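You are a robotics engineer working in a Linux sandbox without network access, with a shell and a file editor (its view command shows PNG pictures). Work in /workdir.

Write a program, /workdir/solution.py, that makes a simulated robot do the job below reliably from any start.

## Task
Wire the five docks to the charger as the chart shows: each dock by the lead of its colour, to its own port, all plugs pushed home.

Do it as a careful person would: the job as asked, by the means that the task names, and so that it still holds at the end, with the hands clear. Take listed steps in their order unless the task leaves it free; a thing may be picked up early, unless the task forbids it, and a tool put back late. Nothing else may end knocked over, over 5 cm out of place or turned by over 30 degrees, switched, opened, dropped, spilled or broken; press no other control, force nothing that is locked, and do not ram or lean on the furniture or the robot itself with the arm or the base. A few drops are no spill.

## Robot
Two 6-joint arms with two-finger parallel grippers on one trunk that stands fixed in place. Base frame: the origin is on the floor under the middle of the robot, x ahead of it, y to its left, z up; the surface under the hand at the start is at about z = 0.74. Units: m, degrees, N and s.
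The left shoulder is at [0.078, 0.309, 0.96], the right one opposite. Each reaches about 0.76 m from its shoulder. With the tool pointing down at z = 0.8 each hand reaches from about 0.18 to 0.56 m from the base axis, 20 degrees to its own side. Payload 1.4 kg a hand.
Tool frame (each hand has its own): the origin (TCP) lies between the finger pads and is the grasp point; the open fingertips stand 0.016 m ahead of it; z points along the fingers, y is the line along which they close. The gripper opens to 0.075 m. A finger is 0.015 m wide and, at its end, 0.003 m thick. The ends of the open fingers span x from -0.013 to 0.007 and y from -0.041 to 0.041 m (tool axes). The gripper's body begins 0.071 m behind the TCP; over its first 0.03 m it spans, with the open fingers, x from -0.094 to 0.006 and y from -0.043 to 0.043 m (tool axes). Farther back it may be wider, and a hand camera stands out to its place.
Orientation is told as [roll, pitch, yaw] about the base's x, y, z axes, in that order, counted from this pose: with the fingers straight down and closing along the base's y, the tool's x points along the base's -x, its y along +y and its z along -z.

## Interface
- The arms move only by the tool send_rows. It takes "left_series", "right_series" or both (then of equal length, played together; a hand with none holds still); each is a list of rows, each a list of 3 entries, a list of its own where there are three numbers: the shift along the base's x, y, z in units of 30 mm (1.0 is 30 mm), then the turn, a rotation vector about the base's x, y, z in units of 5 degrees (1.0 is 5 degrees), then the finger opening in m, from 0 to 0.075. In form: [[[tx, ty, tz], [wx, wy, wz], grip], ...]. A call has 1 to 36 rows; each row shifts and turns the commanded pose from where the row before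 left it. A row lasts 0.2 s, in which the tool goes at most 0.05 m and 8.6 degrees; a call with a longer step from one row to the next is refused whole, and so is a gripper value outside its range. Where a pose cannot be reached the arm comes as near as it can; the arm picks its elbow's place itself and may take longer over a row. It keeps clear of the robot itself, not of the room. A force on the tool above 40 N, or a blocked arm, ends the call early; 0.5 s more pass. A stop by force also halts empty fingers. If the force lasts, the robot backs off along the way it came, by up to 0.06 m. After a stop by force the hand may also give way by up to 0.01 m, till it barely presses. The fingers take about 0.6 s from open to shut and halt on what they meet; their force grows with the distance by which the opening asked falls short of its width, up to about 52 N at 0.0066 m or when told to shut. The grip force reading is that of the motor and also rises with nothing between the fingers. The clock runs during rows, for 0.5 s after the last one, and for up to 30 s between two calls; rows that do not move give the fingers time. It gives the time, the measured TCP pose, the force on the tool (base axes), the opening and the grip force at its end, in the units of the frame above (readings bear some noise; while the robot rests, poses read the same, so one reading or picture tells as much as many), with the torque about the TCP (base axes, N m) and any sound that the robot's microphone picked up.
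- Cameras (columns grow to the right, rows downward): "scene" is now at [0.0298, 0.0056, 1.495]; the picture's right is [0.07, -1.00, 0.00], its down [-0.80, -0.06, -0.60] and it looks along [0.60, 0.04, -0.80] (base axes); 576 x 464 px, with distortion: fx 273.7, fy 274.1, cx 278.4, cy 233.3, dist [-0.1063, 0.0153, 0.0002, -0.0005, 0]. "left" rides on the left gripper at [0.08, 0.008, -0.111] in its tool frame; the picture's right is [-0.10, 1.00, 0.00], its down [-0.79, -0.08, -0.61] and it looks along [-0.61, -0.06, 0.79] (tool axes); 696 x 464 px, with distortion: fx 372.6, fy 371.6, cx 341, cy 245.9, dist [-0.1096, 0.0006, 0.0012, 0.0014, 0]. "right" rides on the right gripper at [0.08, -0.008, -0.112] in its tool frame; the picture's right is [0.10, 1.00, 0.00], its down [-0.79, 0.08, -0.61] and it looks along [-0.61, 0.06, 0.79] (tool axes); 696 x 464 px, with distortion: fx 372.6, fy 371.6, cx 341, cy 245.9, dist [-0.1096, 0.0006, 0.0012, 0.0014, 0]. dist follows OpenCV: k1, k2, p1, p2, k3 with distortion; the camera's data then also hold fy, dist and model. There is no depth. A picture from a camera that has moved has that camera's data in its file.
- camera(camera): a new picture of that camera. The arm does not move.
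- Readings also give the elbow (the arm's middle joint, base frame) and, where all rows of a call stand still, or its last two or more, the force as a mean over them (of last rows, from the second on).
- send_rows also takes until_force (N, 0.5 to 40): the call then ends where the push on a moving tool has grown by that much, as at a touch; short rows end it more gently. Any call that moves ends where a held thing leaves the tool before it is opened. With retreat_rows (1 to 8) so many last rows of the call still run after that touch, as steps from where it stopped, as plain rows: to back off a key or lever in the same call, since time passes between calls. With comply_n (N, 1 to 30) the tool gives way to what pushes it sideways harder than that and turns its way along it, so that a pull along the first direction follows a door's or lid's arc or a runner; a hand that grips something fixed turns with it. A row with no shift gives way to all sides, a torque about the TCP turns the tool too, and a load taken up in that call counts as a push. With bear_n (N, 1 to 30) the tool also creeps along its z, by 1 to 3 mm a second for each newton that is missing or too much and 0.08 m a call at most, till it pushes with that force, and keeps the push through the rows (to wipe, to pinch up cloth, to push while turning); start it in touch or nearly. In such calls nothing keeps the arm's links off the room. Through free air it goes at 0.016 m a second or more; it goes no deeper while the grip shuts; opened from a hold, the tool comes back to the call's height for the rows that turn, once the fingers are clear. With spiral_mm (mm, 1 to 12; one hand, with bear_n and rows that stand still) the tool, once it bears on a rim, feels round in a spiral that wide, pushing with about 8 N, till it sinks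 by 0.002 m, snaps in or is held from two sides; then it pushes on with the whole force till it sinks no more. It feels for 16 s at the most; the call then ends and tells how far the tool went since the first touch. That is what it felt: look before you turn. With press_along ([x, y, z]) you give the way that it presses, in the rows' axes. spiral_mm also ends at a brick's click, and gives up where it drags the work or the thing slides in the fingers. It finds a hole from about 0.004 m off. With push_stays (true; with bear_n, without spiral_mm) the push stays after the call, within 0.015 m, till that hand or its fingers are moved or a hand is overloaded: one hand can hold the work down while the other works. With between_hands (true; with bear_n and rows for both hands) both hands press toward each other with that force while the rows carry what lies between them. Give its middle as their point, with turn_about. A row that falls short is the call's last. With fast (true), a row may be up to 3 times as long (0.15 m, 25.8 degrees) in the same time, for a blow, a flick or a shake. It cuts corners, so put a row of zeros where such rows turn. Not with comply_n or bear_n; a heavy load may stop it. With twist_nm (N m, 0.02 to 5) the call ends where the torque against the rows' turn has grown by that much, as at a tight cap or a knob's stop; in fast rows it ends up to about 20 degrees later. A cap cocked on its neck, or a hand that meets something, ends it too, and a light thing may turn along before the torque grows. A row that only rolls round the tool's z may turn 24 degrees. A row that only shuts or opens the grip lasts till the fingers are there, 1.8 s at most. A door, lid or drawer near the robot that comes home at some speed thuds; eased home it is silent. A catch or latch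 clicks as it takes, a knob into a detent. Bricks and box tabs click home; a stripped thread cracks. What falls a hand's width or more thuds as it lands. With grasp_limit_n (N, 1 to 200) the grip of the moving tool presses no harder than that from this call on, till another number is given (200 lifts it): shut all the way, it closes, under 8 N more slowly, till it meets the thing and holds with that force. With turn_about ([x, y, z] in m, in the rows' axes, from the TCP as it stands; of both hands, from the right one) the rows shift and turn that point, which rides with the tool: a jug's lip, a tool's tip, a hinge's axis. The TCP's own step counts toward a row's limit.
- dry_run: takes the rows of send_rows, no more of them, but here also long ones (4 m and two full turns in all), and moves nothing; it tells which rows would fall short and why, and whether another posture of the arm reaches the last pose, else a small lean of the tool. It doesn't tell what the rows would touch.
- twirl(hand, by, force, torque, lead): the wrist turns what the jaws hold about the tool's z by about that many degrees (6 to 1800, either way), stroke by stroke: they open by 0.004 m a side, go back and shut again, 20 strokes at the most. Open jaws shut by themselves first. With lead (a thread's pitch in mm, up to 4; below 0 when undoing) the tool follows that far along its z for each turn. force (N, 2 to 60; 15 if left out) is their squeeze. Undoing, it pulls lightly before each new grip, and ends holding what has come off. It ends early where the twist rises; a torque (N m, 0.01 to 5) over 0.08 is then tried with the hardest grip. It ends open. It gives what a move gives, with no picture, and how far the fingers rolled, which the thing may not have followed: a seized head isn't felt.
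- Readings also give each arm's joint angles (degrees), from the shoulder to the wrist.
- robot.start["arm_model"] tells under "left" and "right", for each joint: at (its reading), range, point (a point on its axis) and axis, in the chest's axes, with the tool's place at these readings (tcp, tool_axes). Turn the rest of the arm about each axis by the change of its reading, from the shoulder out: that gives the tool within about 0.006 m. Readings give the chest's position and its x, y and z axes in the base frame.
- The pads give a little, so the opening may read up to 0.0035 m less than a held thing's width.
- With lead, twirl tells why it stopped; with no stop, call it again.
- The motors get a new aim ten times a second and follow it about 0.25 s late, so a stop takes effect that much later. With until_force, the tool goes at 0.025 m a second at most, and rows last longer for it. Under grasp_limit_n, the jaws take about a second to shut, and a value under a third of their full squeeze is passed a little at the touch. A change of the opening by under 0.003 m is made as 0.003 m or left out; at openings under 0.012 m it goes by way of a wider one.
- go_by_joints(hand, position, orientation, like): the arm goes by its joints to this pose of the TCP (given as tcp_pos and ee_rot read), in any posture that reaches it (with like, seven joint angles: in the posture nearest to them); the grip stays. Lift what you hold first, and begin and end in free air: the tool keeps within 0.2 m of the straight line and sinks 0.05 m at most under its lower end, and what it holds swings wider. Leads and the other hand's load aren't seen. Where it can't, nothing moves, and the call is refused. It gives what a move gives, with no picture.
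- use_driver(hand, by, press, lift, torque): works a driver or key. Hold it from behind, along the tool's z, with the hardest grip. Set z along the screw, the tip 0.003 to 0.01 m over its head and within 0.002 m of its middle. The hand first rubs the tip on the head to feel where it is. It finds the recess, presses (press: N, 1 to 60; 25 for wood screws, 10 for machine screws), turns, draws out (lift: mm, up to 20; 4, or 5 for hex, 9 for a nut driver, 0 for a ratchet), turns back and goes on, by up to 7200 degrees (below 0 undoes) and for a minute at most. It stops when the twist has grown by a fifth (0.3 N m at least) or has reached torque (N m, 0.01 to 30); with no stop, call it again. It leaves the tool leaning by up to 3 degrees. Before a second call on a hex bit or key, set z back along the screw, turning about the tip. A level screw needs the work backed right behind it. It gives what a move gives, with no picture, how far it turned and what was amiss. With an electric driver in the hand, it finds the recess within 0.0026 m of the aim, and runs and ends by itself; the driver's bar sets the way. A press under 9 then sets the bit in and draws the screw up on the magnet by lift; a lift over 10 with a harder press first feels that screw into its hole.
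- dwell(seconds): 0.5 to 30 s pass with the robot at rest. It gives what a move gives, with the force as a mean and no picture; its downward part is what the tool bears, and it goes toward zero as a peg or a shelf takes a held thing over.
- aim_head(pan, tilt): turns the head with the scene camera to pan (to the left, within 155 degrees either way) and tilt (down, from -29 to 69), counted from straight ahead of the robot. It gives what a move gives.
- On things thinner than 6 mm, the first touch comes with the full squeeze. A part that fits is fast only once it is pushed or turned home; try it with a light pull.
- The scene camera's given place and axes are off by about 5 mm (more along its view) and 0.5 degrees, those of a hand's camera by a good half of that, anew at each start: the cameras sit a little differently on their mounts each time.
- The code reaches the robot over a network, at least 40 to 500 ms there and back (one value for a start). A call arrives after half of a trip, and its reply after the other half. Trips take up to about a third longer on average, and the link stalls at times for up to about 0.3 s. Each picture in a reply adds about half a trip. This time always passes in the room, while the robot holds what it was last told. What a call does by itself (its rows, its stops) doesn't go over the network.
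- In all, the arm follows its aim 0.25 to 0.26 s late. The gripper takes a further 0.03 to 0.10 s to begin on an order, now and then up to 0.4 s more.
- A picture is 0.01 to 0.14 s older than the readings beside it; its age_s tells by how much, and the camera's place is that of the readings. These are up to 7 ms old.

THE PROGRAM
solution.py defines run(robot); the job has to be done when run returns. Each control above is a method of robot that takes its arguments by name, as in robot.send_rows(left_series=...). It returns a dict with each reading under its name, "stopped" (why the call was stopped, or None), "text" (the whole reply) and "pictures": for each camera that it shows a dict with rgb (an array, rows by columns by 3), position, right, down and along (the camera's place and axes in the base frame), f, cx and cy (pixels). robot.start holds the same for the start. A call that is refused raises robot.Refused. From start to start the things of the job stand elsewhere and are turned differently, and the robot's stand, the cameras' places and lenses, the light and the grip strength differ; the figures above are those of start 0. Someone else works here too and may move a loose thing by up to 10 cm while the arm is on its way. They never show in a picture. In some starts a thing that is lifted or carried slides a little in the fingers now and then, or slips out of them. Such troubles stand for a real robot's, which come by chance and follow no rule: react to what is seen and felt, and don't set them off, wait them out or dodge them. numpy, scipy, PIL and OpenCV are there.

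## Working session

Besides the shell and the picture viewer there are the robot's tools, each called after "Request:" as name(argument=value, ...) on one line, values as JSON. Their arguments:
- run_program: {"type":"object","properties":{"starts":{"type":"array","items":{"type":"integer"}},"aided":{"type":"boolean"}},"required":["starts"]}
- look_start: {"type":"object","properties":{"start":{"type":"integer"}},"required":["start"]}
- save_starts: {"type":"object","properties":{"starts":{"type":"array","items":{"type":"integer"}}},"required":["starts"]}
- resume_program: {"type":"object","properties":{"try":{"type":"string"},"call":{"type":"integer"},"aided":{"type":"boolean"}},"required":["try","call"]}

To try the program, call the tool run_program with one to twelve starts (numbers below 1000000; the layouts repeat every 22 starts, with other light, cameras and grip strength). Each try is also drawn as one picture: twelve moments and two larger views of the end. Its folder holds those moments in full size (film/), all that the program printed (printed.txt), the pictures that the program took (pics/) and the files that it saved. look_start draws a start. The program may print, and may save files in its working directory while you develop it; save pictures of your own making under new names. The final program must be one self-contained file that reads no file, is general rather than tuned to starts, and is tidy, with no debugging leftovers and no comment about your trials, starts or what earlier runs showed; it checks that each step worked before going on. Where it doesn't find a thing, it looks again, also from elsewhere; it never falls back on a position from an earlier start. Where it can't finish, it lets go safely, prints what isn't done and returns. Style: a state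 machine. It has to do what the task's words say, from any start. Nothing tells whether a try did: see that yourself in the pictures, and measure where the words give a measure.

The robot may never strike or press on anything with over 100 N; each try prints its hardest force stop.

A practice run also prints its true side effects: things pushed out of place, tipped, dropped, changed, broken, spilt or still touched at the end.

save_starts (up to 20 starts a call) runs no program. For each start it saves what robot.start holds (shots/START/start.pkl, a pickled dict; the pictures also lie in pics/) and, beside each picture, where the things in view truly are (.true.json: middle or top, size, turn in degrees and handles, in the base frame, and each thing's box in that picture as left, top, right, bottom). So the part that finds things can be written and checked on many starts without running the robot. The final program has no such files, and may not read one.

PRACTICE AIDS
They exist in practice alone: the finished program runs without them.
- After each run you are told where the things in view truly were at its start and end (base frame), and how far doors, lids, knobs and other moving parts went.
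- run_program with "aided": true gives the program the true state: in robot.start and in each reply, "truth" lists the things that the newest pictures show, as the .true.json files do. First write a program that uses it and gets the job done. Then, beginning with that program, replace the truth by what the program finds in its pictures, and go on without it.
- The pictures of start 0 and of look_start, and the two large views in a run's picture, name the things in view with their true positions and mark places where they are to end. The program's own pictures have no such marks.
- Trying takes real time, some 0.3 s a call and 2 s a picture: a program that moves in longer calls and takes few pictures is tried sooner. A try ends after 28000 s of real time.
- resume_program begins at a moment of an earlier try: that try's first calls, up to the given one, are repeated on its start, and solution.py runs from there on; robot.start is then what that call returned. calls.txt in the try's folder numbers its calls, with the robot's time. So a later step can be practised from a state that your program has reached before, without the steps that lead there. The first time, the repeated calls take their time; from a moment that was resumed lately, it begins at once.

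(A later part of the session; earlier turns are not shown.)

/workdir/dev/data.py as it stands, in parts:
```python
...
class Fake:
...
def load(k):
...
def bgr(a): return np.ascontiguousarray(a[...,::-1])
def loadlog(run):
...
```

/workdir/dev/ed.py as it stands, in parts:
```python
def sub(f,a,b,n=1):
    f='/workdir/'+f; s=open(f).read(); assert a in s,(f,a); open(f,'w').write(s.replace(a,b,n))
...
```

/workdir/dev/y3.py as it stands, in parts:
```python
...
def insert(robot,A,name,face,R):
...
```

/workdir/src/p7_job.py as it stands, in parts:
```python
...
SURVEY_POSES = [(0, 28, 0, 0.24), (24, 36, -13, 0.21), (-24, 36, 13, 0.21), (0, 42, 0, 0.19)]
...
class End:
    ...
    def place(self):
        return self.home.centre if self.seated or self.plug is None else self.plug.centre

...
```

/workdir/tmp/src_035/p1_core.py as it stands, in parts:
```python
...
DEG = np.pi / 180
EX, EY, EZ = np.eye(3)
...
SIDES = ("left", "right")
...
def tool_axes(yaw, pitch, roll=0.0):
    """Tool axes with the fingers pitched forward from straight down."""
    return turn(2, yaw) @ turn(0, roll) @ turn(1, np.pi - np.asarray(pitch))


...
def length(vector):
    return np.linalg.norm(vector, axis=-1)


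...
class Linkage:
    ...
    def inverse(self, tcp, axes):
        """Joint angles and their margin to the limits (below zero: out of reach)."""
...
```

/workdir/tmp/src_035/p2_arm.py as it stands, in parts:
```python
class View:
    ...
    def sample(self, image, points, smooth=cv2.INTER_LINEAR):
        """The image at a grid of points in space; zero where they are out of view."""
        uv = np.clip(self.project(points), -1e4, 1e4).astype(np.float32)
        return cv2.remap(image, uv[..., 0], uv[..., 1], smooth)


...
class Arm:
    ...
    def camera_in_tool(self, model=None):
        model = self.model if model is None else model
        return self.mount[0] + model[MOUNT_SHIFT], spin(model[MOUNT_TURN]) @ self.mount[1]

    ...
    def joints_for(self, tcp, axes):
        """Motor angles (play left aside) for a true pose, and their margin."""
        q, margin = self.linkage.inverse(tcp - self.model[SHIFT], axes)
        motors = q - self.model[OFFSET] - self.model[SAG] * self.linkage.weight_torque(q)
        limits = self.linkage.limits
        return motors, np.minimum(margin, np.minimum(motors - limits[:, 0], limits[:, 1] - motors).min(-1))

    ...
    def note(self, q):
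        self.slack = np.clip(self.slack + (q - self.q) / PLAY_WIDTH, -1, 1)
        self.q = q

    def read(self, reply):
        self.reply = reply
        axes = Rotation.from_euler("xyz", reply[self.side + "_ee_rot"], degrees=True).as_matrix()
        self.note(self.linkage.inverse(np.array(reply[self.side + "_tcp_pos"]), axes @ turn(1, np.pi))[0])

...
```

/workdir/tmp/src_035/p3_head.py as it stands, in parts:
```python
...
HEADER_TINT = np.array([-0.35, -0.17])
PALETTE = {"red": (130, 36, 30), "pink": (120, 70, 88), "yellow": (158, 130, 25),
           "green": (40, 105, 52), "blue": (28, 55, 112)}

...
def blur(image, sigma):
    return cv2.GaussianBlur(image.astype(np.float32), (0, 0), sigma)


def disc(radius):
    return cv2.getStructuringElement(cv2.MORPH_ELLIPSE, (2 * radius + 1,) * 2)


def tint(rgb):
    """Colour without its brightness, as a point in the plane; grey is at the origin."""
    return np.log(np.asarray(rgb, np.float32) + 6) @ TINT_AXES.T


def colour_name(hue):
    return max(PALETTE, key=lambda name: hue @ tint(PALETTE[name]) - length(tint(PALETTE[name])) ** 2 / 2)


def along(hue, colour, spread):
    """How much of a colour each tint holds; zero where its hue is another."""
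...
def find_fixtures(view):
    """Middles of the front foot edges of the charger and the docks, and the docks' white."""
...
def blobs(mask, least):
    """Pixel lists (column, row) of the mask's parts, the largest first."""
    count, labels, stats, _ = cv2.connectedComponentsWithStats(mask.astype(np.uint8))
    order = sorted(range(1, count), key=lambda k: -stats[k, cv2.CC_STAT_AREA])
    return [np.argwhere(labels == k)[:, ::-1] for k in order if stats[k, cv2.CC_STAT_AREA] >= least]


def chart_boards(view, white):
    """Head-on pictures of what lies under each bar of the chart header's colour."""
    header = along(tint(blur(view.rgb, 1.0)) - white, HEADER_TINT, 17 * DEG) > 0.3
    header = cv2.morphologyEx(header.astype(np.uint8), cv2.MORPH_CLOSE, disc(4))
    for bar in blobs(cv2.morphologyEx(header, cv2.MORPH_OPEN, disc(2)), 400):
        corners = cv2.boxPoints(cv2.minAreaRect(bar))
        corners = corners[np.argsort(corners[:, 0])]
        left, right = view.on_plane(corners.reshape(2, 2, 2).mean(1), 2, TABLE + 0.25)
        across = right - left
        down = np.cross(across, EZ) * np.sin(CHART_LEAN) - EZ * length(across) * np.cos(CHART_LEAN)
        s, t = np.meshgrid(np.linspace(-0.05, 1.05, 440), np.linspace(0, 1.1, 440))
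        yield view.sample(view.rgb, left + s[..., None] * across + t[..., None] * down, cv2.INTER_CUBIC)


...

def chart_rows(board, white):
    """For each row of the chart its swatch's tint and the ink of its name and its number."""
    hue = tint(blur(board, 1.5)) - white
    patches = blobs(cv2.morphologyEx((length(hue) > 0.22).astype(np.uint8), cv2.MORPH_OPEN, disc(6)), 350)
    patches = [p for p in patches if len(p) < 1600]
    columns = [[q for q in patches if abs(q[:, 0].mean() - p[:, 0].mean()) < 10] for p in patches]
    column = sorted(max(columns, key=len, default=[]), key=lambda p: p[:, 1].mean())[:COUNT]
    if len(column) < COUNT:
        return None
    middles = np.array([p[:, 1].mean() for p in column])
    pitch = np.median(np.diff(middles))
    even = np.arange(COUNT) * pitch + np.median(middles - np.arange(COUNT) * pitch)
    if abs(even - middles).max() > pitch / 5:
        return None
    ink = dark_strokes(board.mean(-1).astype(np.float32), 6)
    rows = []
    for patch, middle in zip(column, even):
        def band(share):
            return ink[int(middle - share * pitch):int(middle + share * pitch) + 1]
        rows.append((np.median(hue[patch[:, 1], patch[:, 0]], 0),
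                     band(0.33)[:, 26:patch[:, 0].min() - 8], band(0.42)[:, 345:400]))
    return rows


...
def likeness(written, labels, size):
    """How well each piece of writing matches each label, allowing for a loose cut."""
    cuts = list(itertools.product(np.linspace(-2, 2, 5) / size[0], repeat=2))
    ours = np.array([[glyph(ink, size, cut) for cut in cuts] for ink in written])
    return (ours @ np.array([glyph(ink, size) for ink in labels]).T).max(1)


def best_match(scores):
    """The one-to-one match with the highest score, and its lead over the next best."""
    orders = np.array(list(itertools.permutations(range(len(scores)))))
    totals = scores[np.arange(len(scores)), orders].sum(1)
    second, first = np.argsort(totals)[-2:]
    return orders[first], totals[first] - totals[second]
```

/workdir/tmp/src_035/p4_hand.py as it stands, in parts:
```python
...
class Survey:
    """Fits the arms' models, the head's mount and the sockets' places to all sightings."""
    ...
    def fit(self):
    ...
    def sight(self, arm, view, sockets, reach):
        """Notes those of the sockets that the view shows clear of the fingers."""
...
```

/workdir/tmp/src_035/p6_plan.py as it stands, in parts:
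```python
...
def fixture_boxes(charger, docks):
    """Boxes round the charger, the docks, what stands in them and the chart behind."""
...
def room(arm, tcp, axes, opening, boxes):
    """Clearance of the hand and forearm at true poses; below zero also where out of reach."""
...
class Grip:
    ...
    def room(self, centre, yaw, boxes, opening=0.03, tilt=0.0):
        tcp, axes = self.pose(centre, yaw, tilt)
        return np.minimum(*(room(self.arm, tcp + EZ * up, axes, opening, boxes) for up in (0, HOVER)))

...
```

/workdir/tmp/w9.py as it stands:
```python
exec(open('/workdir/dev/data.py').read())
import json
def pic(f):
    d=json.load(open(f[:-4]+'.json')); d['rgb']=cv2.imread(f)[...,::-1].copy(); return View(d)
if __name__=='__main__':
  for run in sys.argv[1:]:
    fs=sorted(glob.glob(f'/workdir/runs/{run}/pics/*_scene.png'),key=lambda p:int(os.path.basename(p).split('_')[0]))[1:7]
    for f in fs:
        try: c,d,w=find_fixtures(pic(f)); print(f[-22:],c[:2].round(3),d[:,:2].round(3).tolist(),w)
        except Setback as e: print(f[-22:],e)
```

```bash
cd /workdir; cat > tmp/x1.py <<'E'
exec(open('/workdir/tmp/w9.py').read().split("if __name__")[0])
D=pickle.load(open('/workdir/runs/036_start16/log.pkl','rb'))
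arms={s:Arm(Fake(D['start']),s) for s in SIDES}
c,d,w=find_fixtures(pic('/workdir/runs/036_start16/pics/005_scene.png'))
print(c,d)
F=fixture_boxes(c,d)
arm=arms['left']; origin,camera=arm.camera_in_tool()
for tgt in d[:2]:
  point=tgt+EZ*0.034
  for yaw0,pitch0,roll,distance in SURVEY_POSES:
    out=[]
    for share in (1,.6,.3):
      for lower in (0,8,16,24):
        axes=tool_axes(yaw0*share*DEG,(pitch0-lower)*DEG,roll*DEG)
        tcp=point-axes@(origin+distance*camera@[0,-np.sin(17*DEG),np.cos(17*DEG)])
        q,m=arm.joints_for(tcp,axes)
        out.append('%.3f/%.0f'%(room(arm,tcp,axes,arm.grip,F),m/DEG))
    print(point.round(3),yaw0,out, tcp.round(3))
E
python3 tmp/x1.py; ls runs/036_start16/pics | head -50
```

```text
[0.558 0.146 0.74 ] [[ 0.472  0.528  0.74 ]
 [ 0.474  0.44   0.74 ]
 [ 0.56  -0.104  0.74 ]
 [ 0.482 -0.246  0.74 ]
 [ 0.48  -0.338  0.74 ]]
[0.472 0.528 0.774] 0 ['0.033/57', '0.003/44', '-0.017/30', '-0.031/13', '0.033/57', '0.003/44', '-0.017/30', '-0.031/13', '0.033/57', '0.003/44', '-0.017/30', '-0.031/13'] [0.459 0.529 0.887]
[0.472 0.528 0.774] 24 ['0.031/60', '0.007/63', '-0.013/47', '-0.017/31', '0.033/63', '0.008/57', '-0.015/42', '-0.017/25', '0.035/59', '0.009/52', '-0.016/37', '-0.017/20'] [0.458 0.545 0.856]
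[0.472 0.528 0.774] -24 ['0.031/59', '0.008/62', '-0.013/58', '-0.017/50', '0.034/56', '0.008/65', '-0.014/60', '-0.017/48', '0.035/54', '0.009/64', '-0.015/60', '-0.017/47'] [0.458 0.51  0.856]
[0.472 0.528 0.774] 0 ['0.037/59', '0.014/69', '-0.011/58', '-0.017/45', '0.037/59', '0.014/69', '-0.011/58', '-0.017/45', '0.037/59', '0.014/69', '-0.011/58', '-0.017/45'] [0.464 0.527 0.841]
[0.474 0.44  0.774] 0 ['0.032/60', '0.003/50', '-0.017/36', '-0.031/21', '0.032/60', '0.003/50', '-0.017/36', '-0.031/21', '0.032/60', '0.003/50', '-0.017/36', '-0.031/21'] [0.461 0.441 0.887]
[0.474 0.44  0.774] 24 ['0.031/48', '0.007/60', '-0.013/56', '-0.017/41', '0.033/51', '0.008/64', '-0.015/52', '-0.017/37', '0.035/55', '0.009/63', '-0.016/48', '-0.017/33'] [0.46  0.457 0.856]
[0.474 0.44  0.774] -24 ['0.031/48', '0.008/56', '-0.013/63', '-0.017/52', '0.034/45', '0.008/55', '-0.014/63', '-0.017/51', '0.035/45', '0.009/55', '-0.015/62', '-0.017/49'] [0.46  0.422 0.856]
[0.474 0.44  0.774] 0 ['0.037/46', '0.014/57', '-0.011/65', '-0.017/51', '0.037/46', '0.014/57', '-0.011/65', '-0.017/51', '0.037/46', '0.014/57', '-0.011/65', '-0.017/51'] [0.466 0.439 0.841]
000_left.json
000_left.png
000_right.json
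000_right.png
000_scene.json
000_scene.png
005_scene.json
005_scene.png
007_left.json
007_left.png
010_left.json
010_left.png
012_left.json
012_left.png
015_left.json
015_left.png
017_left.json
017_left.png
021_right.json
021_right.png
024_right.json
024_right.png
026_right.json
026_right.png
029_right.json
029_right.png
031_right.json
031_right.png
034_right.json
034_right.png
036_right.json
036_right.png
039_right.json
039_right.png
042_right.json
042_right.png
044_right.json
044_right.png
047_right.json
047_right.png
049_right.json
049_right.png
053_scene.json
053_scene.png
055_left.json
055_left.png
058_left.json
058_left.png
060_left.json
060_left.png
```

```bash
cd /workdir; cat > tmp/x1.py <<'E'
exec(open('/workdir/tmp/w9.py').read().split("if __name__")[0])
D=pickle.load(open('/workdir/runs/036_start16/log.pkl','rb'))
arms={s:Arm(Fake(D['start']),s) for s in SIDES}
head=pic('/workdir/runs/036_start16/pics/005_scene.png')
c,d,w=find_fixtures(head)
F=fixture_boxes(c,d)
S=Survey(list(arms.values()),head,c,d)
arm=arms['left']
view=pic('/workdir/runs/036_start16/pics/007_left.png')
axes = view.told[1] @ arm.mount[1].T
arm.note(arm.linkage.inverse(view.told[0] - axes @ arm.mount[0], axes)[0])
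view.arm, view.q, view.slack, view.width = arm, arm.q, arm.slack, 0.075
arm.place(view)
print([s.point.round(3) for s in S.docks])
print(S.sight(arm,view,[S.docks[1]],0.042), S.fit())
print([s.point.round(3) for s in S.docks], arm.model.round(3))
print(S.sight(arm,view,[s for s in S.docks if s is not S.docks[1]],0.008))
origin,camera=arm.camera_in_tool()
for tgt in S.docks[:2]:
  point=tgt.point
  for yaw0,pitch0,roll,distance in SURVEY_POSES:
    axes=tool_axes(yaw0*DEG,(pitch0)*DEG,roll*DEG)
    tcp=point-axes@(origin+distance*camera@[0,-np.sin(17*DEG),np.cos(17*DEG)])
    print(point.round(3),yaw0,room(arm,tcp,axes,arm.grip,F), tcp.round(3))
E
python3 tmp/x1.py
```

```text
[array([0.472, 0.528, 0.774]), array([0.474, 0.44 , 0.774]), array([ 0.56 , -0.104,  0.774]), array([ 0.482, -0.246,  0.774]), array([ 0.48 , -0.338,  0.774])]
1 1.4454748881349853
[array([0.494, 0.539, 0.774]), array([0.496, 0.45 , 0.774]), array([ 0.579, -0.103,  0.774]), array([ 0.498, -0.245,  0.774]), array([ 0.495, -0.338,  0.774])] [-0.     0.005  0.003  0.039 -0.013 -0.002  0.013  0.005  0.01   0.     0.002  0.     0.001 -0.     0.     0.004  0.001  0.001  0.     0.002  0.     0.     0.002  0.002  0.006  0.002  0.   ]
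1
[0.494 0.539 0.774] 0 0.009600981025982683 [0.438 0.54  0.873]
[0.494 0.539 0.774] 24 0.00779781291474042 [0.447 0.536 0.846]
[0.494 0.539 0.774] -24 0.008292925676902888 [0.447 0.542 0.845]
[0.494 0.539 0.774] 0 0.01566486453973516 [0.46  0.538 0.833]
[0.496 0.45  0.774] 0 0.007106771170745304 [0.44  0.451 0.873]
[0.496 0.45  0.774] 24 0.007902151392673262 [0.449 0.446 0.846]
[0.496 0.45  0.774] -24 0.008397257271114962 [0.449 0.453 0.845]
[0.496 0.45  0.774] 0 0.012603528273767955 [0.462 0.449 0.833]
```

```bash
cd /workdir; cat > tmp/x2.py <<'E'
exec(open('/workdir/tmp/w9.py').read().split("if __name__")[0])
run=sys.argv[1]
fs=sorted(glob.glob(f'/workdir/runs/{run}/pics/*_scene.png'),key=lambda p:int(os.path.basename(p).split('_')[0]))
c,d,w=find_fixtures(pic(fs[1])); print(w)
ims=[]
for f in fs[2:7]:
    v=pic(f)
    bs=list(chart_boards(v,w)); print(f,len(bs),[chart_rows(b,w) is not None for b in bs])
    ims+= [bgr(v.rgb)[:440,68:508]]+[bgr(b) for b in bs[:1]]
n=len(ims); ims+=[ims[0]*0]*(-n%4)
cv2.imwrite('/workdir/tmp/a.png',np.vstack([np.hstack(ims[i:i+4]) for i in range(0,len(ims),4)]))
E
python3 tmp/x2.py 036_start19
```

```text
[0.0828 0.1682]
/workdir/runs/036_start19/pics/080_scene.png 3 [False, False, False]
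/workdir/runs/036_start19/pics/082_scene.png 4 [False, False, False, False]
/workdir/runs/036_start19/pics/084_scene.png 2 [False, False]
/workdir/runs/036_start19/pics/086_scene.png 2 [False, False]
/workdir/runs/036_start19/pics/088_scene.png 2 [False, False]
```

View /workdir/tmp/a.png

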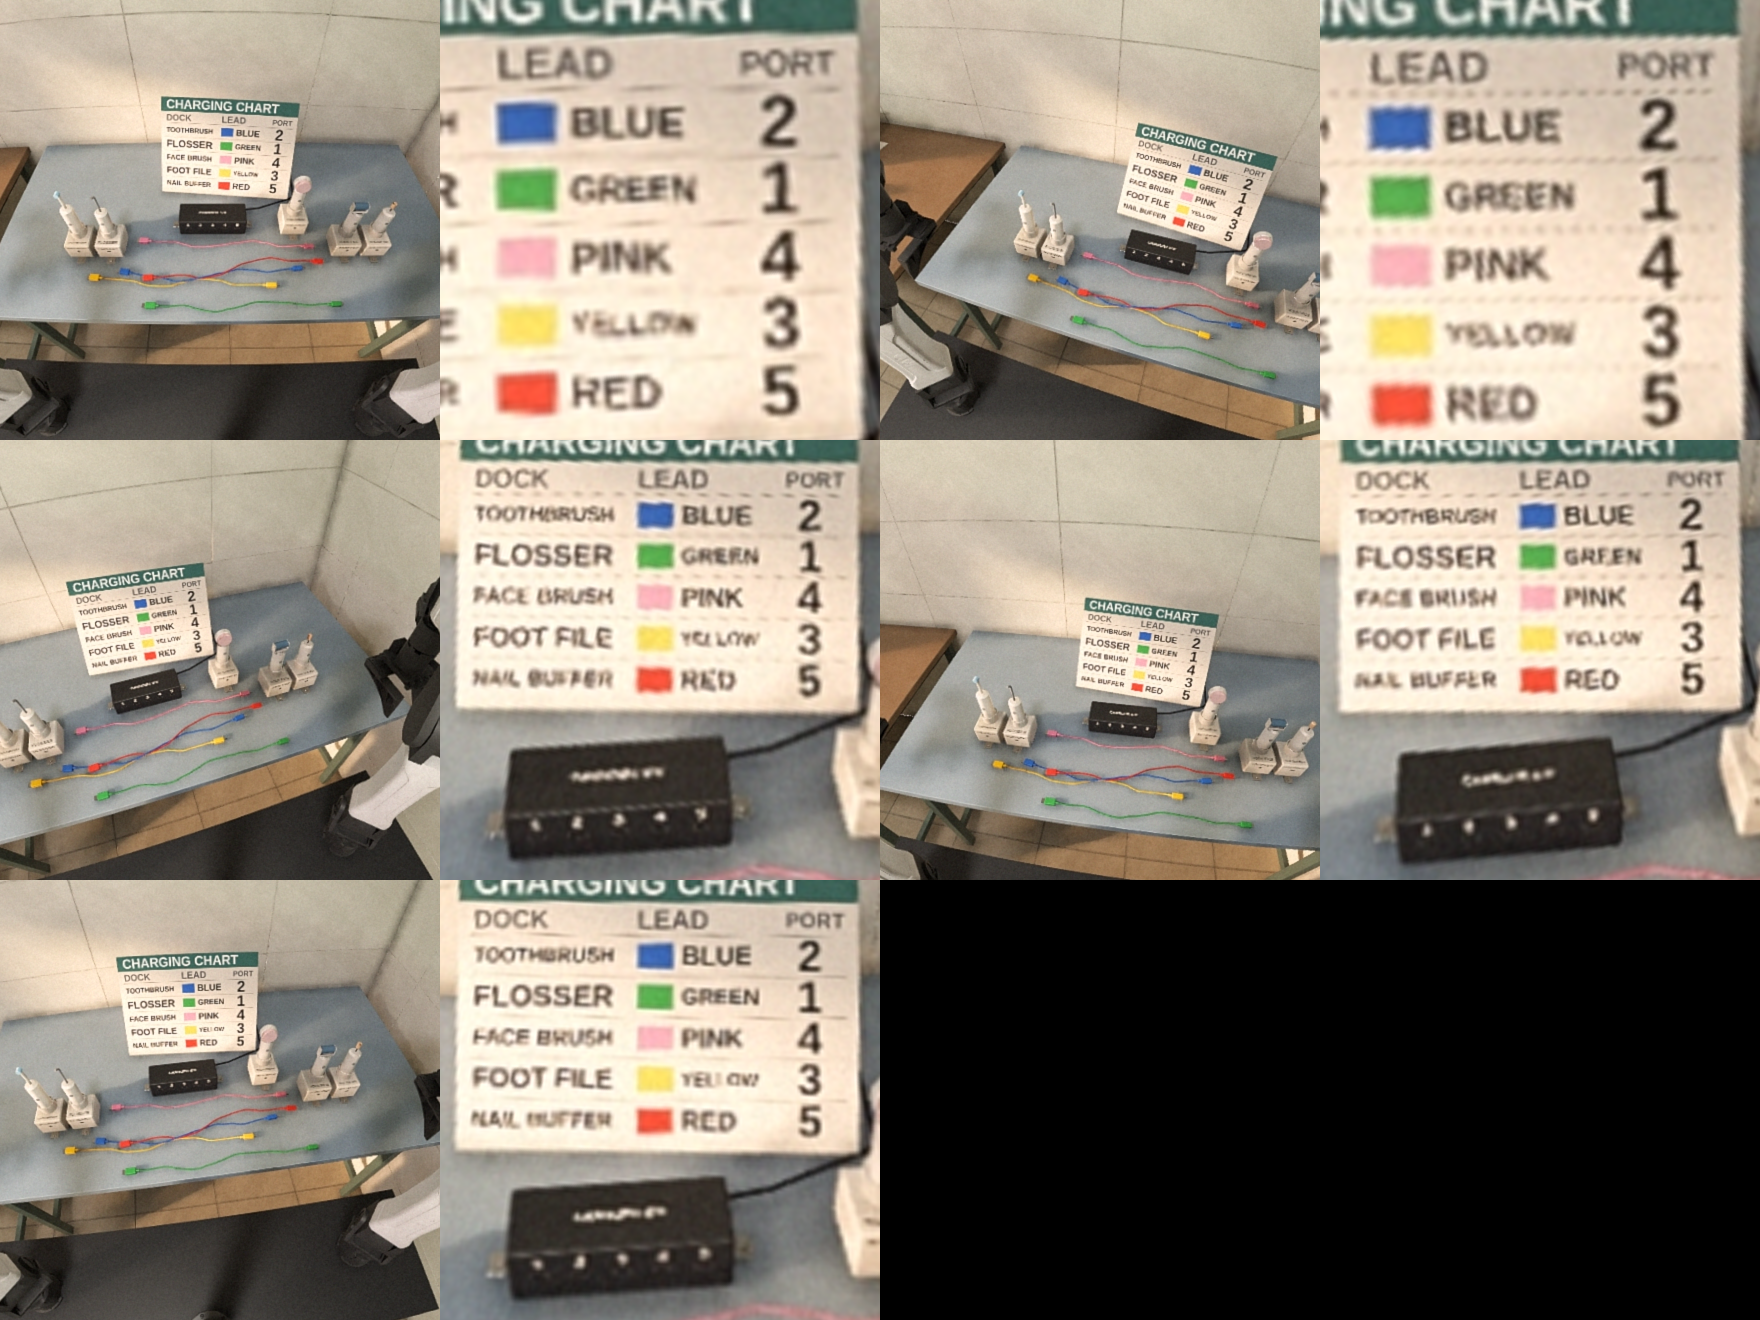

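```bash
cd /workdir; cat > tmp/x3.py <<'E'
exec(open('/workdir/tmp/w9.py').read().split("if __name__")[0])
v=pic('/workdir/runs/036_start19/pics/084_scene.png'); w=np.array([0.0828,0.1682])
b=next(chart_boards(v,w)); hue=tint(blur(b,1.5))-w
for y in (75,116,157,198,238): print(b[y,214],hue[y,214],length(hue[y,214]),'paper',b[y,186],hue[y,186])
print([ (len(p),p.mean(0).round()) for p in blobs(cv2.morphologyEx((length(hue) > 0.22).astype(np.uint8), cv2.MORPH_OPEN, disc(6)), 100)])
E
python3 tmp/x3.py; ls shots
```

```text
[ 61 106 180] [-0.4423 -0.7945] 0.9093508260303106 paper [244 224 200] [-0.0216 -0.0471]
[ 93 177  81] [-0.5261  0.1829] 0.5570415932833426 paper [254 234 214] [-0.0296 -0.0622]
[255 183 192] [ 0.1506 -0.0743] 0.1679238924662957 paper [255 245 224] [-0.0558 -0.084 ]
[251 224  96] [-0.0053  0.5286] 0.5286048688213013 paper [255 249 228] [-0.0649 -0.0896]
[254  85  59] [0.6635 0.5339] 0.8515893193997677 paper [255 246 225] [-0.0604 -0.0849]
[(4374, array([ 37., 413.])), (1358, array([384.,  10.])), (983, array([215.,  75.])), (808, array([214., 240.])), (753, array([215., 116.])), (694, array([215., 198.])), (335, array([232.,  10.])), (270, array([30.,  9.])), (221, array([341.,  11.])), (194, array([435., 156.])), (136, array([252.,   3.])), (134, array([276.,  13.])), (112, array([52.,  3.]))]
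0
1
10
11
12
13
14
15
16
17
18
19
2
20
21
3
4
5
6
7
8
9
```

Request:
save_starts(starts=[100,101,102,103,104,105,106,107,108,109,110,111,112,113,114,115,116,117,118,119])

```text
shots/100: start.pkl, pics/000_scene.true.json, pics/000_right.true.json, pics/000_left.true.json
shots/101: start.pkl, pics/000_scene.true.json, pics/000_right.true.json, pics/000_left.true.json
shots/102: start.pkl, pics/000_scene.true.json, pics/000_right.true.json, pics/000_left.true.json
shots/103: start.pkl, pics/000_scene.true.json, pics/000_right.true.json, pics/000_left.true.json
shots/104: start.pkl, pics/000_scene.true.json, pics/000_right.true.json, pics/000_left.true.json
shots/105: start.pkl, pics/000_scene.true.json, pics/000_right.true.json, pics/000_left.true.json
shots/106: start.pkl, pics/000_scene.true.json, pics/000_right.true.json, pics/000_left.true.json
shots/107: start.pkl, pics/000_scene.true.json, pics/000_right.true.json, pics/000_left.true.json
shots/108: start.pkl, pics/000_scene.true.json, pics/000_right.true.json, pics/000_left.true.json
shots/109: start.pkl, pics/000_scene.true.json, pics/000_right.true.json, pics/000_left.true.json
shots/110: start.pkl, pics/000_scene.true.json, pics/000_right.true.json, pics/000_left.true.json
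shots/111: start.pkl, pics/000_scene.true.json, pics/000_right.true.json, pics/000_left.true.json
shots/112: start.pkl, pics/000_scene.true.json, pics/000_right.true.json, pics/000_left.true.json
shots/113: start.pkl, pics/000_scene.true.json, pics/000_right.true.json, pics/000_left.true.json
shots/114: start.pkl, pics/000_scene.true.json, pics/000_right.true.json, pics/000_left.true.json
shots/115: start.pkl, pics/000_scene.true.json, pics/000_right.true.json, pics/000_left.true.json
shots/116: start.pkl, pics/000_scene.true.json, pics/000_right.true.json, pics/000_left.true.json
shots/117: start.pkl, pics/000_scene.true.json, pics/000_right.true.json, pics/000_left.true.json
shots/118: start.pkl, pics/000_scene.true.json, pics/000_right.true.json, pics/000_left.true.json
shots/119: start.pkl, pics/000_scene.true.json, pics/000_right.true.json, pics/000_left.true.json
```

Request:
save_starts(starts=[120,121,122,123,124,125,126,127,128,129,130,131,132,133,134,135,136,137,138,139])

```text
shots/120: start.pkl, pics/000_scene.true.json, pics/000_right.true.json, pics/000_left.true.json
shots/121: start.pkl, pics/000_scene.true.json, pics/000_right.true.json, pics/000_left.true.json
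shots/122: start.pkl, pics/000_scene.true.json, pics/000_right.true.json, pics/000_left.true.json
shots/123: start.pkl, pics/000_scene.true.json, pics/000_right.true.json, pics/000_left.true.json
shots/124: start.pkl, pics/000_scene.true.json, pics/000_right.true.json, pics/000_left.true.json
shots/125: start.pkl, pics/000_scene.true.json, pics/000_right.true.json, pics/000_left.true.json
shots/126: start.pkl, pics/000_scene.true.json, pics/000_right.true.json, pics/000_left.true.json
shots/127: start.pkl, pics/000_scene.true.json, pics/000_right.true.json, pics/000_left.true.json
shots/128: start.pkl, pics/000_scene.true.json, pics/000_right.true.json, pics/000_left.true.json
shots/129: start.pkl, pics/000_scene.true.json, pics/000_right.true.json, pics/000_left.true.json
shots/130: start.pkl, pics/000_scene.true.json, pics/000_right.true.json, pics/000_left.true.json
shots/131: start.pkl, pics/000_scene.true.json, pics/000_right.true.json, pics/000_left.true.json
shots/132: start.pkl, pics/000_scene.true.json, pics/000_right.true.json, pics/000_left.true.json
shots/133: start.pkl, pics/000_scene.true.json, pics/000_right.true.json, pics/000_left.true.json
shots/134: start.pkl, pics/000_scene.true.json, pics/000_right.true.json, pics/000_left.true.json
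shots/135: start.pkl, pics/000_scene.true.json, pics/000_right.true.json, pics/000_left.true.json
shots/136: start.pkl, pics/000_scene.true.json, pics/000_right.true.json, pics/000_left.true.json
shots/137: start.pkl, pics/000_scene.true.json, pics/000_right.true.json, pics/000_left.true.json
shots/138: start.pkl, pics/000_scene.true.json, pics/000_right.true.json, pics/000_left.true.json
shots/139: start.pkl, pics/000_scene.true.json, pics/000_right.true.json, pics/000_left.true.json
```

```bash
cd /workdir; python3 - <<'E'
import cv2,numpy as np
ims=[cv2.resize(cv2.imread(f'shots/{k}/pics/000_scene.png')[60:400],(288,170),interpolation=cv2.INTER_AREA) for k in range(100,140)]
cv2.imwrite('tmp/a.png',np.vstack([np.hstack(ims[i:i+5]) for i in range(0,40,5)]))
E
```

```text
(no output)
```

View /workdir/tmp/a.png

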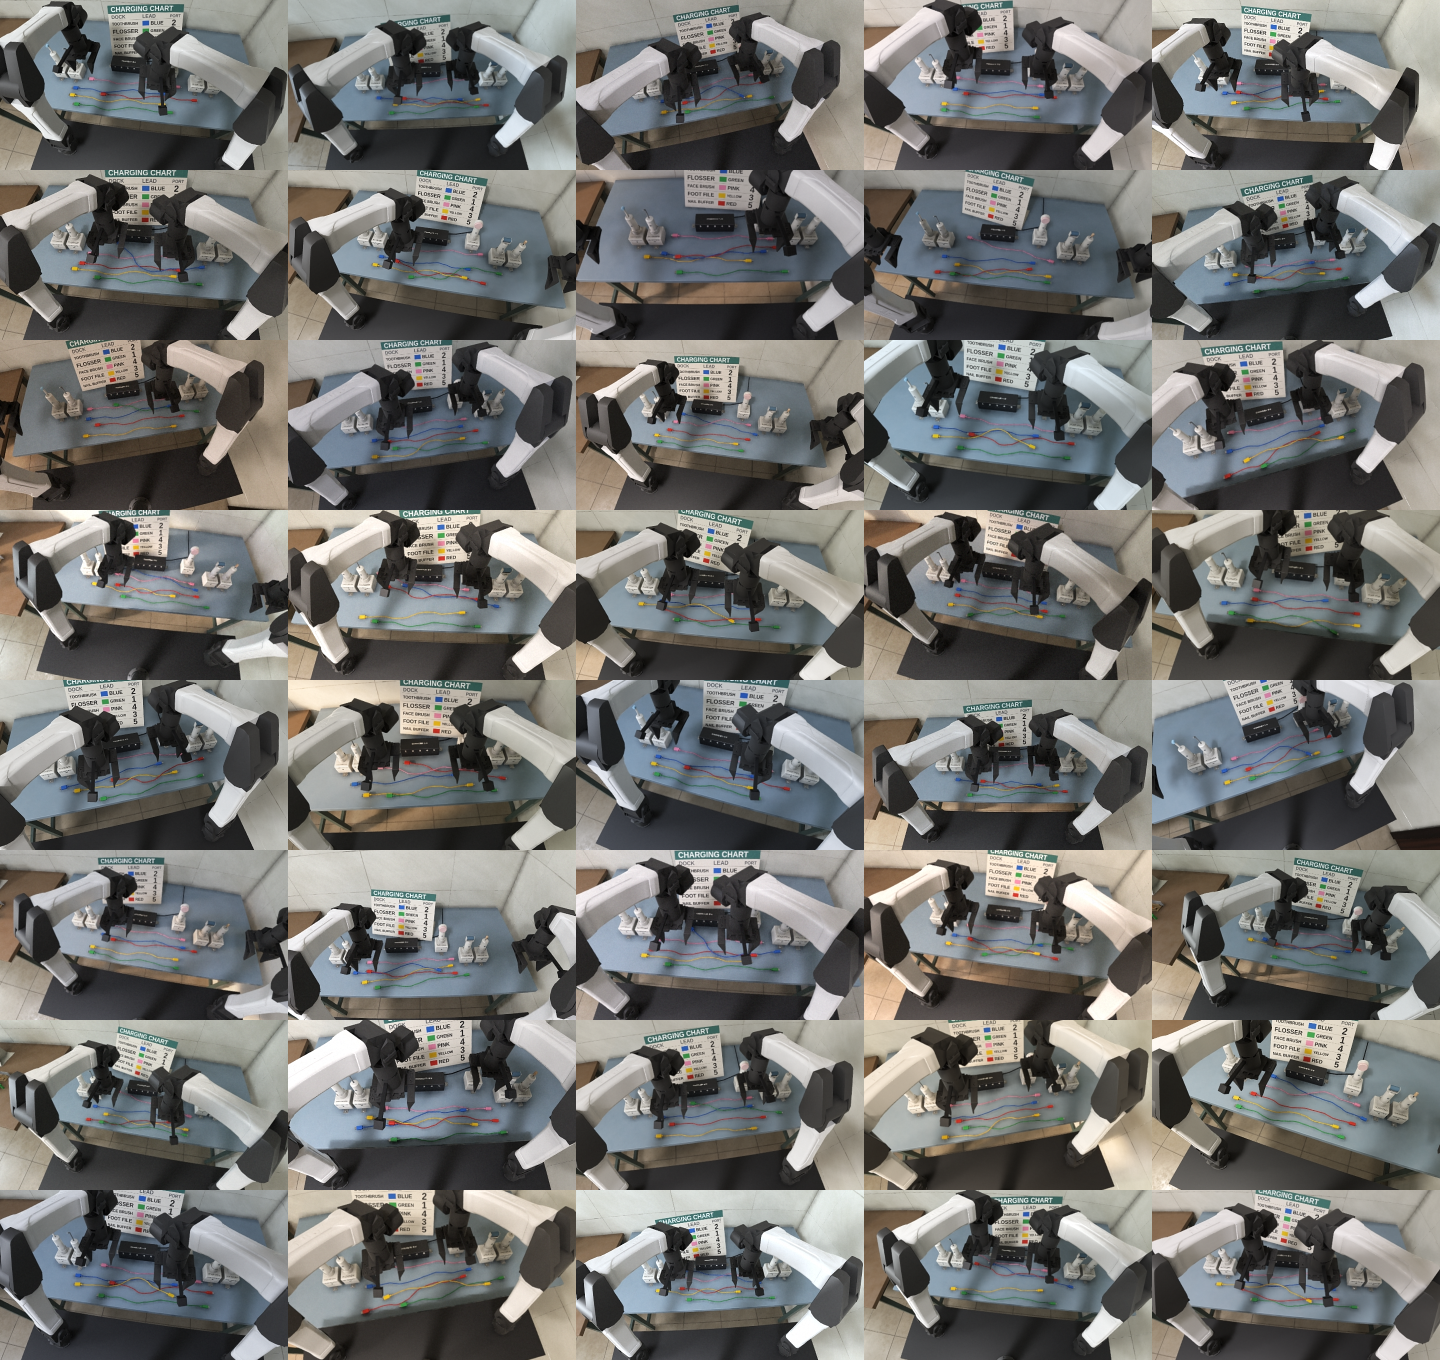

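```bash
cd /workdir; cat > tmp/x4.py <<'E'
exec(open('/workdir/tmp/w9.py').read().split("if __name__")[0])
np.set_printoptions(precision=2)
names=['blue','green','pink','yellow','red']
print('palette',np.array([tint(PALETTE[n]) for n in names]).round(2).tolist())
A=[];B=[]
for run in sorted(glob.glob('/workdir/runs/03[56]_*')):
    run=os.path.basename(run); D=loadlog(run)
    if not D['eye']: continue
    out={}
    for r in D['log']:
        if r['what']=='top' and 'plug' in r:
            v=r['view']; p=r['plug']
            g=p.centre+EZ*0.005+np.stack(np.meshgrid(np.linspace(-.008,.008,5),np.linspace(-.003,.003,3),[0]),-1)[:,:,0]@p.axes.T
            out.setdefault(r['lead'],[]).append(np.median(tint(v.sample(v.rgb,g)),(0,1))-D['eye'][r['side']].white)
    got=np.array([np.median(out[k],0) if k in out else [np.nan]*2 for k in range(5)])
    A.append(D['eye']['head'].colours); B.append(got)
    print(run,'sw',D['eye']['head'].colours.round(2).tolist()); print('           got',got.round(2).tolist(), 'ground',D['eye']['head'].ground,D['eye']['left'].ground,D['eye']['right'].ground)
A=np.array(A);B=np.array(B)
print(A.mean(0),A.std(0),np.nanmean(B,0),np.nanstd(B,0),np.nanstd(A-B,0),sep='\n')
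E
python3 tmp/x4.py
```

```text
palette [[-0.4099999964237213, -0.7799999713897705], [-0.6200000047683716, 0.17000000178813934], [0.36000001430511475, 0.029999999329447746], [0.12999999523162842, 1.2799999713897705], [0.8299999833106995, 0.6100000143051147]]
035_start0 sw [[-0.3400000035762787, -0.6600000262260437], [-0.5199999809265137, 0.15000000596046448], [0.30000001192092896, 0.0], [0.10000000149011612, 0.7699999809265137], [0.699999988079071, 0.5099999904632568]]
           got [[-0.5400000214576721, -0.8700000047683716], [-0.6700000166893005, 0.17000000178813934], [0.4099999964237213, 0.05999999865889549], [0.15000000596046448, 1.649999976158142], [0.9599999785423279, 0.7099999785423279]] ground [-0.08 -0.14] [-0.08 -0.13] [-0.08 -0.14]
035_start2 sw [[-0.33000001311302185, -0.6499999761581421], [-0.5299999713897705, 0.14000000059604645], [0.30000001192092896, -0.0], [0.10000000149011612, 0.7799999713897705], [0.6399999856948853, 0.4399999976158142]]
           got [[-0.46000000834465027, -0.8199999928474426], [-0.6700000166893005, 0.1599999964237213], [0.3400000035762787, 0.009999999776482582], [0.11999999731779099, 1.6699999570846558], [0.8799999952316284, 0.6600000262260437]] ground [-0.09 -0.14] [-0.08 -0.12] [-0.08 -0.14]
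035_start4 sw [[-0.3799999952316284, -0.699999988079071], [-0.550000011920929, 0.15000000596046448], [0.28999999165534973, -0.0], [0.09000000357627869, 0.8299999833106995], [0.6800000071525574, 0.5]]
           got [[-0.5199999809265137, -0.8299999833106995], [-0.6700000166893005, 0.18000000715255737], [0.36000001430511475, 0.029999999329447746], [0.12999999523162842, 1.6299999952316284], [0.8999999761581421, 0.6800000071525574]] ground [-0.08 -0.13] [-0.06 -0.11] [-0.07 -0.12]
035_start5 sw [[-0.33000001311302185, -0.7099999785423279], [-0.5, 0.20999999344348907], [0.3400000035762787, 0.029999999329447746], [0.12999999523162842, 0.8500000238418579], [0.6100000143051147, 0.38999998569488525]]
           got [[-0.5400000214576721, -0.9100000262260437], [-0.6899999976158142, 0.15000000596046448], [0.3799999952316284, 0.029999999329447746], [0.12999999523162842, 1.5399999618530273], [0.9300000071525574, 0.6700000166893005]] ground [-0.09 -0.15] [-0.09 -0.15] [-0.08 -0.14]
035_start6 sw [[-0.30000001192092896, -0.6399999856948853], [-0.49000000953674316, 0.15000000596046448], [0.3199999928474426, 0.0], [0.10000000149011612, 0.7400000095367432], [0.6299999952316284, 0.4699999988079071]]
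           got [[-0.4099999964237213, -0.800000011920929], [-0.6800000071525574, 0.18000000715255737], [0.4000000059604645, 0.05000000074505806], [0.14000000059604645, 1.7300000190734863], [0.9200000166893005, 0.6899999976158142]] ground [-0.09 -0.14] [-0.07 -0.11] [-0.08 -0.14]
035_start7 sw [[-0.3799999952316284, -0.6899999976158142], [-0.5400000214576721, 0.15000000596046448], [0.28999999165534973, -0.0], [0.09000000357627869, 0.8600000143051147], [0.699999988079071, 0.5199999809265137]]
           got [[-0.5400000214576721, -0.8399999737739563], [-0.6600000262260437, 0.18000000715255737], [0.36000001430511475, 0.029999999329447746], [0.12999999523162842, 1.7000000476837158], [0.9300000071525574, 0.7300000190734863]] ground [-0.09 -0.12] [-0.08 -0.12] [-0.08 -0.12]
036_start10 sw [[-0.33000001311302185, -0.6299999952316284], [-0.49000000953674316, 0.14000000059604645], [0.27000001072883606, 0.0], [0.07999999821186066, 0.6800000071525574], [0.5799999833106995, 0.4099999964237213]]
           got [[-0.5199999809265137, -0.8199999928474426], [-0.6600000262260437, 0.1599999964237213], [0.36000001430511475, 0.03999999910593033], [0.09000000357627869, 1.3300000429153442], [0.9100000262260437, 0.699999988079071]] ground [-0.08 -0.13] [-0.08 -0.12] [-0.08 -0.13]
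036_start11 sw [[-0.3499999940395355, -0.6899999976158142], [-0.550000011920929, 0.14000000059604645], [0.3100000023841858, -0.009999999776482582], [0.10000000149011612, 0.8199999928474426], [0.6700000166893005, 0.4699999988079071]]
           got [[-0.5199999809265137, -0.8700000047683716], [-0.6700000166893005, 0.15000000596046448], [0.4000000059604645, 0.05000000074505806], [0.15000000596046448, 1.6200000047683716], [0.8799999952316284, 0.6499999761581421]] ground [-0.09 -0.15] [-0.08 -0.14] [-0.08 -0.15]
036_start12 sw [[-0.3799999952316284, -0.7200000286102295], [-0.5600000023841858, 0.15000000596046448], [0.33000001311302185, 0.009999999776482582], [0.10999999940395355, 0.8999999761581421], [0.7200000286102295, 0.5299999713897705]]
           got [[-0.46000000834465027, -0.8100000023841858], [-0.6700000166893005, 0.17000000178813934], [0.3400000035762787, 0.009999999776482582], [0.12999999523162842, 1.7000000476837158], [0.8799999952316284, 0.6700000166893005]] ground [-0.09 -0.14] [-0.08 -0.12] [-0.08 -0.13]
036_start13 sw [[-0.41999998688697815, -0.7799999713897705], [-0.5799999833106995, 0.15000000596046448], [0.3199999928474426, -0.009999999776482582], [0.10999999940395355, 0.9599999785423279], [0.699999988079071, 0.4699999988079071]]
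           got [[-0.550000011920929, -0.8799999952316284], [-0.6800000071525574, 0.1599999964237213], [0.4000000059604645, 0.05000000074505806], [0.12999999523162842, 1.600000023841858], [0.9399999976158142, 0.7099999785423279]] ground [-0.09 -0.15] [-0.08 -0.14] [-0.08 -0.14]
036_start14 sw [[-0.4099999964237213, -0.7699999809265137], [-0.6000000238418579, 0.14000000059604645], [0.3400000035762787, -0.0], [0.11999999731779099, 0.9399999976158142], [0.7900000214576721, 0.550000011920929]]
           got [[-0.550000011920929, -0.8999999761581421], [-0.6899999976158142, 0.14000000059604645], [0.38999998569488525, 0.05000000074505806], [0.15000000596046448, 1.6699999570846558], [0.9300000071525574, 0.6700000166893005]] ground [-0.09 -0.15] [-0.09 -0.15] [-0.08 -0.14]
036_start17 sw [[-0.38999998569488525, -0.7099999785423279], [-0.5400000214576721, 0.14000000059604645], [0.3100000023841858, 0.019999999552965164], [0.10999999940395355, 0.7699999809265137], [0.699999988079071, 0.5]]
           got [[-0.5099999904632568, -0.8299999833106995], [-0.6499999761581421, 0.17000000178813934], [0.3799999952316284, 0.029999999329447746], [0.14000000059604645, 1.6299999952316284], [0.9300000071525574, 0.699999988079071]] ground [-0.08 -0.13] [-0.08 -0.12] [-0.08 -0.12]
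036_start18 sw [[-0.4399999976158142, -0.7799999713897705], [-0.6000000238418579, 0.11999999731779099], [0.33000001311302185, -0.009999999776482582], [0.10000000149011612, 0.8500000238418579], [0.7400000095367432, 0.49000000953674316]]
           got [[-0.49000000953674316, -0.8399999737739563], [-0.6899999976158142, 0.15000000596046448], [0.3799999952316284, 0.019999999552965164], [0.15000000596046448, 1.5800000429153442], [0.9399999976158142, 0.6800000071525574]] ground [-0.09 -0.16] [-0.08 -0.13] [-0.09 -0.16]
036_start20 sw [[-0.3400000035762787, -0.6899999976158142], [-0.550000011920929, 0.14000000059604645], [0.3100000023841858, -0.009999999776482582], [0.10000000149011612, 0.7799999713897705], [0.6399999856948853, 0.44999998807907104]]
           got [[-0.5199999809265137, -0.8500000238418579], [-0.699999988079071, 0.18000000715255737], [0.38999998569488525, 0.03999999910593033], [0.14000000059604645, 1.6399999856948853], [0.9399999976158142, 0.699999988079071]] ground [-0.09 -0.14] [-0.09 -0.13] [-0.08 -0.14]
036_start21 sw [[-0.41999998688697815, -0.7400000095367432], [-0.5799999833106995, 0.1599999964237213], [0.3100000023841858, -0.0], [0.10999999940395355, 0.8799999952316284], [0.7400000095367432, 0.5699999928474426]]
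           got [[-0.5400000214576721, -0.8500000238418579], [-0.6700000166893005, 0.17000000178813934], [0.3499999940395355, 0.03999999910593033], [0.12999999523162842, 1.5099999904632568], [0.8899999856948853, 0.699999988079071]] ground [-0.08 -0.13] [-0.07 -0.12] [-0.07 -0.12]
036_start9 sw [[-0.3799999952316284, -0.7300000190734863], [-0.5799999833106995, 0.18000000715255737], [0.3499999940395355, 0.029999999329447746], [0.11999999731779099, 0.8799999952316284], [0.7200000286102295, 0.5600000023841858]]
           got [[-0.550000011920929, -0.8899999856948853], [-0.6899999976158142, 0.20000000298023224], [0.4000000059604645, 0.05999999865889549], [0.1599999964237213, 1.7400000095367432], [0.9200000166893005, 0.6899999976158142]] ground [-0.08 -0.13] [-0.07 -0.11] [-0.08 -0.13]
[[-0.37 -0.7 ]
 [-0.55  0.15]
 [ 0.31  0.  ]
 [ 0.1   0.83]
 [ 0.69  0.49]]
[[0.04 0.04]
 [0.03 0.02]
 [0.02 0.01]
 [0.01 0.07]
 [0.05 0.05]]
[[-0.51 -0.85]
 [-0.67  0.17]
 [ 0.38  0.04]
 [ 0.13  1.62]
 [ 0.92  0.69]]
[[0.04 0.03]
 [0.01 0.02]
 [0.02 0.01]
 [0.01 0.1 ]
 [0.02 0.02]]
[[0.04 0.04]
 [0.03 0.02]
 [0.02 0.02]
 [0.01 0.1 ]
 [0.06 0.05]]
```

```bash
cd /workdir; cp -r src tmp/src_036; python3 - <<'E'
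import sys; sys.path.insert(0,'dev')
from ed import *
f='src/p3_head.py'
sub(f,'''PALETTE = {"red": (130, 36, 30), "pink": (120, 70, 88), "yellow": (158, 130, 25),
           "green": (40, 105, 52), "blue": (28, 55, 112)}''','''PALETTE = {"red": (200, 72, 63), "pink": (230, 146, 183), "yellow": (230, 199, 74),
           "green": (70, 160, 88), "blue": (58, 102, 190)}''')
sub(f,'''def colour_name(hue):
    return max(PALETTE, key=lambda name: hue @ tint(PALETTE[name]) - length(tint(PALETTE[name])) ** 2 / 2)


''','')
sub(f,'''    header = cv2.morphologyEx(header.astype(np.uint8), cv2.MORPH_CLOSE, disc(4))
    for bar in blobs(cv2.morphologyEx(header, cv2.MORPH_OPEN, disc(2)), 400):
''','''    bars = [cv2.morphologyEx(header.astype(np.uint8), cv2.MORPH_CLOSE, disc(radius)) for radius in (5, 9, 3)]
    for bar in (bar for mask in bars for bar in blobs(cv2.morphologyEx(mask, cv2.MORPH_OPEN, disc(2)), 400)):
''')
sub(f,'''def chart_rows(board, white):
    """For each row of the chart its swatch's tint and the ink of its name and its number."""
    hue = tint(blur(board, 1.5)) - white
    patches = blobs(cv2.morphologyEx((length(hue) > 0.22).astype(np.uint8), cv2.MORPH_OPEN, disc(6)), 350)
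''','''def chart_rows(board):
    """For each row of the chart its swatch's tint and the ink of its name and its number."""
    hue = tint(blur(board, 1.5))
    hue -= np.median(hue[50:260, 40:400], (0, 1))
    patches = blobs(cv2.morphologyEx((length(hue) > 0.13).astype(np.uint8), cv2.MORPH_OPEN, disc(6)), 350)
''')
E
cat > tmp/x5.py <<'E'
exec(open('/workdir/tmp/w9.py').read().split("if __name__")[0])
def labels(run):
    D=pickle.load(open(f'/workdir/runs/{run}/log.pkl','rb'))
    if 'sockets' not in D: return labels('036_start18')
    return [s['face'][12:42] if s['in_dock'] else s['face'][2:42,25:-25] for s in D['sockets']]
names=list(PALETTE); P=tint(list(PALETTE.values()))
for run in sorted(glob.glob('/workdir/runs/03[56]_*')):
    run=os.path.basename(run); L=labels(run)
    fs=sorted(glob.glob(f'/workdir/runs/{run}/pics/*_scene.png'),key=lambda p:int(os.path.basename(p).split('_')[0]))
    out=[]
    for gain in (0.6,1,1.25,1.5):
        v=pic(fs[1]); v.rgb=(v.rgb*1.0*gain).clip(0,255).astype(np.uint8)
        try: c,d,w=find_fixtures(v)
        except Setback as e: out.append(str(e)); continue
        res=[]
        for f in fs[1:2]+fs[3:5]:
            v=pic(f); v.rgb=(v.rgb*1.0*gain).clip(0,255).astype(np.uint8)
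            rows=next(filter(None,map(chart_rows,chart_boards(v,w))),None)
            if rows is None: res.append('none'); continue
            a,sa=best_match(likeness([r[1] for r in rows],L[:5],(110,16))); b,sb=best_match(likeness([r[2] for r in rows],L[5:],(16,22)))
            cc,sc=best_match(-length(np.array([r[0] for r in rows])[:,None]-P)**2)
            ok=list(a)==[0,1,2,3,4] and list(b)==[1,0,3,2,4] and list(cc)==[4,3,1,2,0]
            res.append('%s%.2f/%.2f'%('' if ok else 'BAD',sa,sb))
        out.append(' '.join(res))
    print(run,' | '.join(out))
E
python3 tmp/x5.py
```

```text
035_start0 1.00/0.32 1.00/0.32 1.00/0.32 | 1.00/0.32 1.00/0.32 1.00/0.32 | 0.98/0.34 0.98/0.34 0.98/0.32 | none none none
035_start2 0.94/0.23 0.95/0.26 0.94/0.26 | 0.95/0.26 0.95/0.26 0.95/0.26 | 0.96/0.26 0.97/0.26 0.96/0.23 | 0.91/0.26 0.93/0.26 0.90/0.24
035_start4 0.93/0.30 0.93/0.31 0.92/0.31 | 0.93/0.30 0.95/0.30 0.94/0.30 | 0.93/0.32 0.93/0.31 0.93/0.31 | 0.82/0.33 0.83/0.34 0.83/0.32
035_start5 0.97/0.30 0.96/0.30 0.96/0.30 | 0.97/0.30 0.96/0.30 0.95/0.30 | 1.02/0.29 0.98/0.31 0.98/0.28 | 0.95/0.31 0.94/0.31 0.91/0.31
035_start6 0.89/0.28 0.88/0.27 none | none 0.87/0.30 none | 0.91/0.29 0.90/0.29 0.90/0.30 | 0.97/0.29 0.96/0.28 0.96/0.30
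035_start7 0.94/0.31 0.94/0.31 0.94/0.31 | 0.95/0.31 0.95/0.31 0.93/0.31 | 0.91/0.32 0.89/0.31 0.92/0.32 | only 3 docks in view
036_start10 0.72/0.31 0.72/0.30 0.72/0.30 | 0.72/0.30 0.72/0.30 0.73/0.30 | 0.76/0.32 0.75/0.33 0.75/0.32 | none none none
036_start11 0.94/0.06 0.97/0.05 0.87/0.14 | 0.93/0.08 0.98/0.09 none | 0.97/0.07 1.01/0.06 0.95/0.11 | none none none
036_start12 0.99/0.14 1.00/0.25 1.01/0.14 | 0.99/0.11 1.01/0.25 1.01/0.14 | 0.98/0.15 0.99/0.25 0.99/0.14 | 0.93/0.10 0.92/0.23 0.96/0.14
036_start13 1.07/0.31 1.05/0.30 1.05/0.30 | 1.04/0.31 1.05/0.31 1.03/0.30 | 1.02/0.31 1.02/0.31 1.04/0.31 | 1.03/0.31 1.03/0.31 1.04/0.31
036_start14 1.03/0.28 1.03/0.28 1.02/0.28 | 1.02/0.28 1.02/0.27 1.02/0.28 | 1.02/0.28 1.02/0.27 1.02/0.28 | 1.03/0.28 1.02/0.28 1.00/0.28
036_start16 0.76/0.27 0.92/0.30 0.79/0.27 | 0.75/0.27 0.91/0.31 0.81/0.28 | 0.79/0.30 0.95/0.32 0.82/0.28 | 0.70/0.26 0.88/0.32 0.72/0.30
036_start17 0.93/0.29 0.93/0.27 0.93/0.29 | 0.90/0.28 0.92/0.27 0.93/0.30 | 0.87/0.30 0.88/0.30 0.88/0.30 | only 3 docks in view
036_start18 0.76/0.27 0.80/0.27 0.77/0.27 | 0.79/0.27 0.78/0.27 0.77/0.27 | 0.74/0.26 0.76/0.27 0.75/0.26 | 0.69/0.29 0.70/0.27 0.70/0.27
036_start19 0.89/0.28 0.93/0.28 0.93/0.29 | 0.89/0.28 0.94/0.28 0.96/0.29 | none none none | only 2 docks in view
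036_start20 0.81/0.28 0.77/0.29 0.77/0.28 | 0.82/0.29 0.81/0.29 0.80/0.28 | 0.83/0.28 0.82/0.28 0.83/0.29 | 0.77/0.29 none 0.74/0.29
036_start21 0.91/0.28 0.92/0.28 0.92/0.28 | 0.92/0.29 0.92/0.28 0.91/0.30 | 0.94/0.29 0.93/0.27 0.94/0.28 | 0.90/0.29 0.91/0.29 0.90/0.29
036_start9 1.01/0.31 1.02/0.31 1.01/0.29 | 1.02/0.32 1.04/0.31 1.02/0.31 | 1.01/0.29 1.04/0.31 1.02/0.31 | 1.03/0.32 1.03/0.31 1.03/0.31
```

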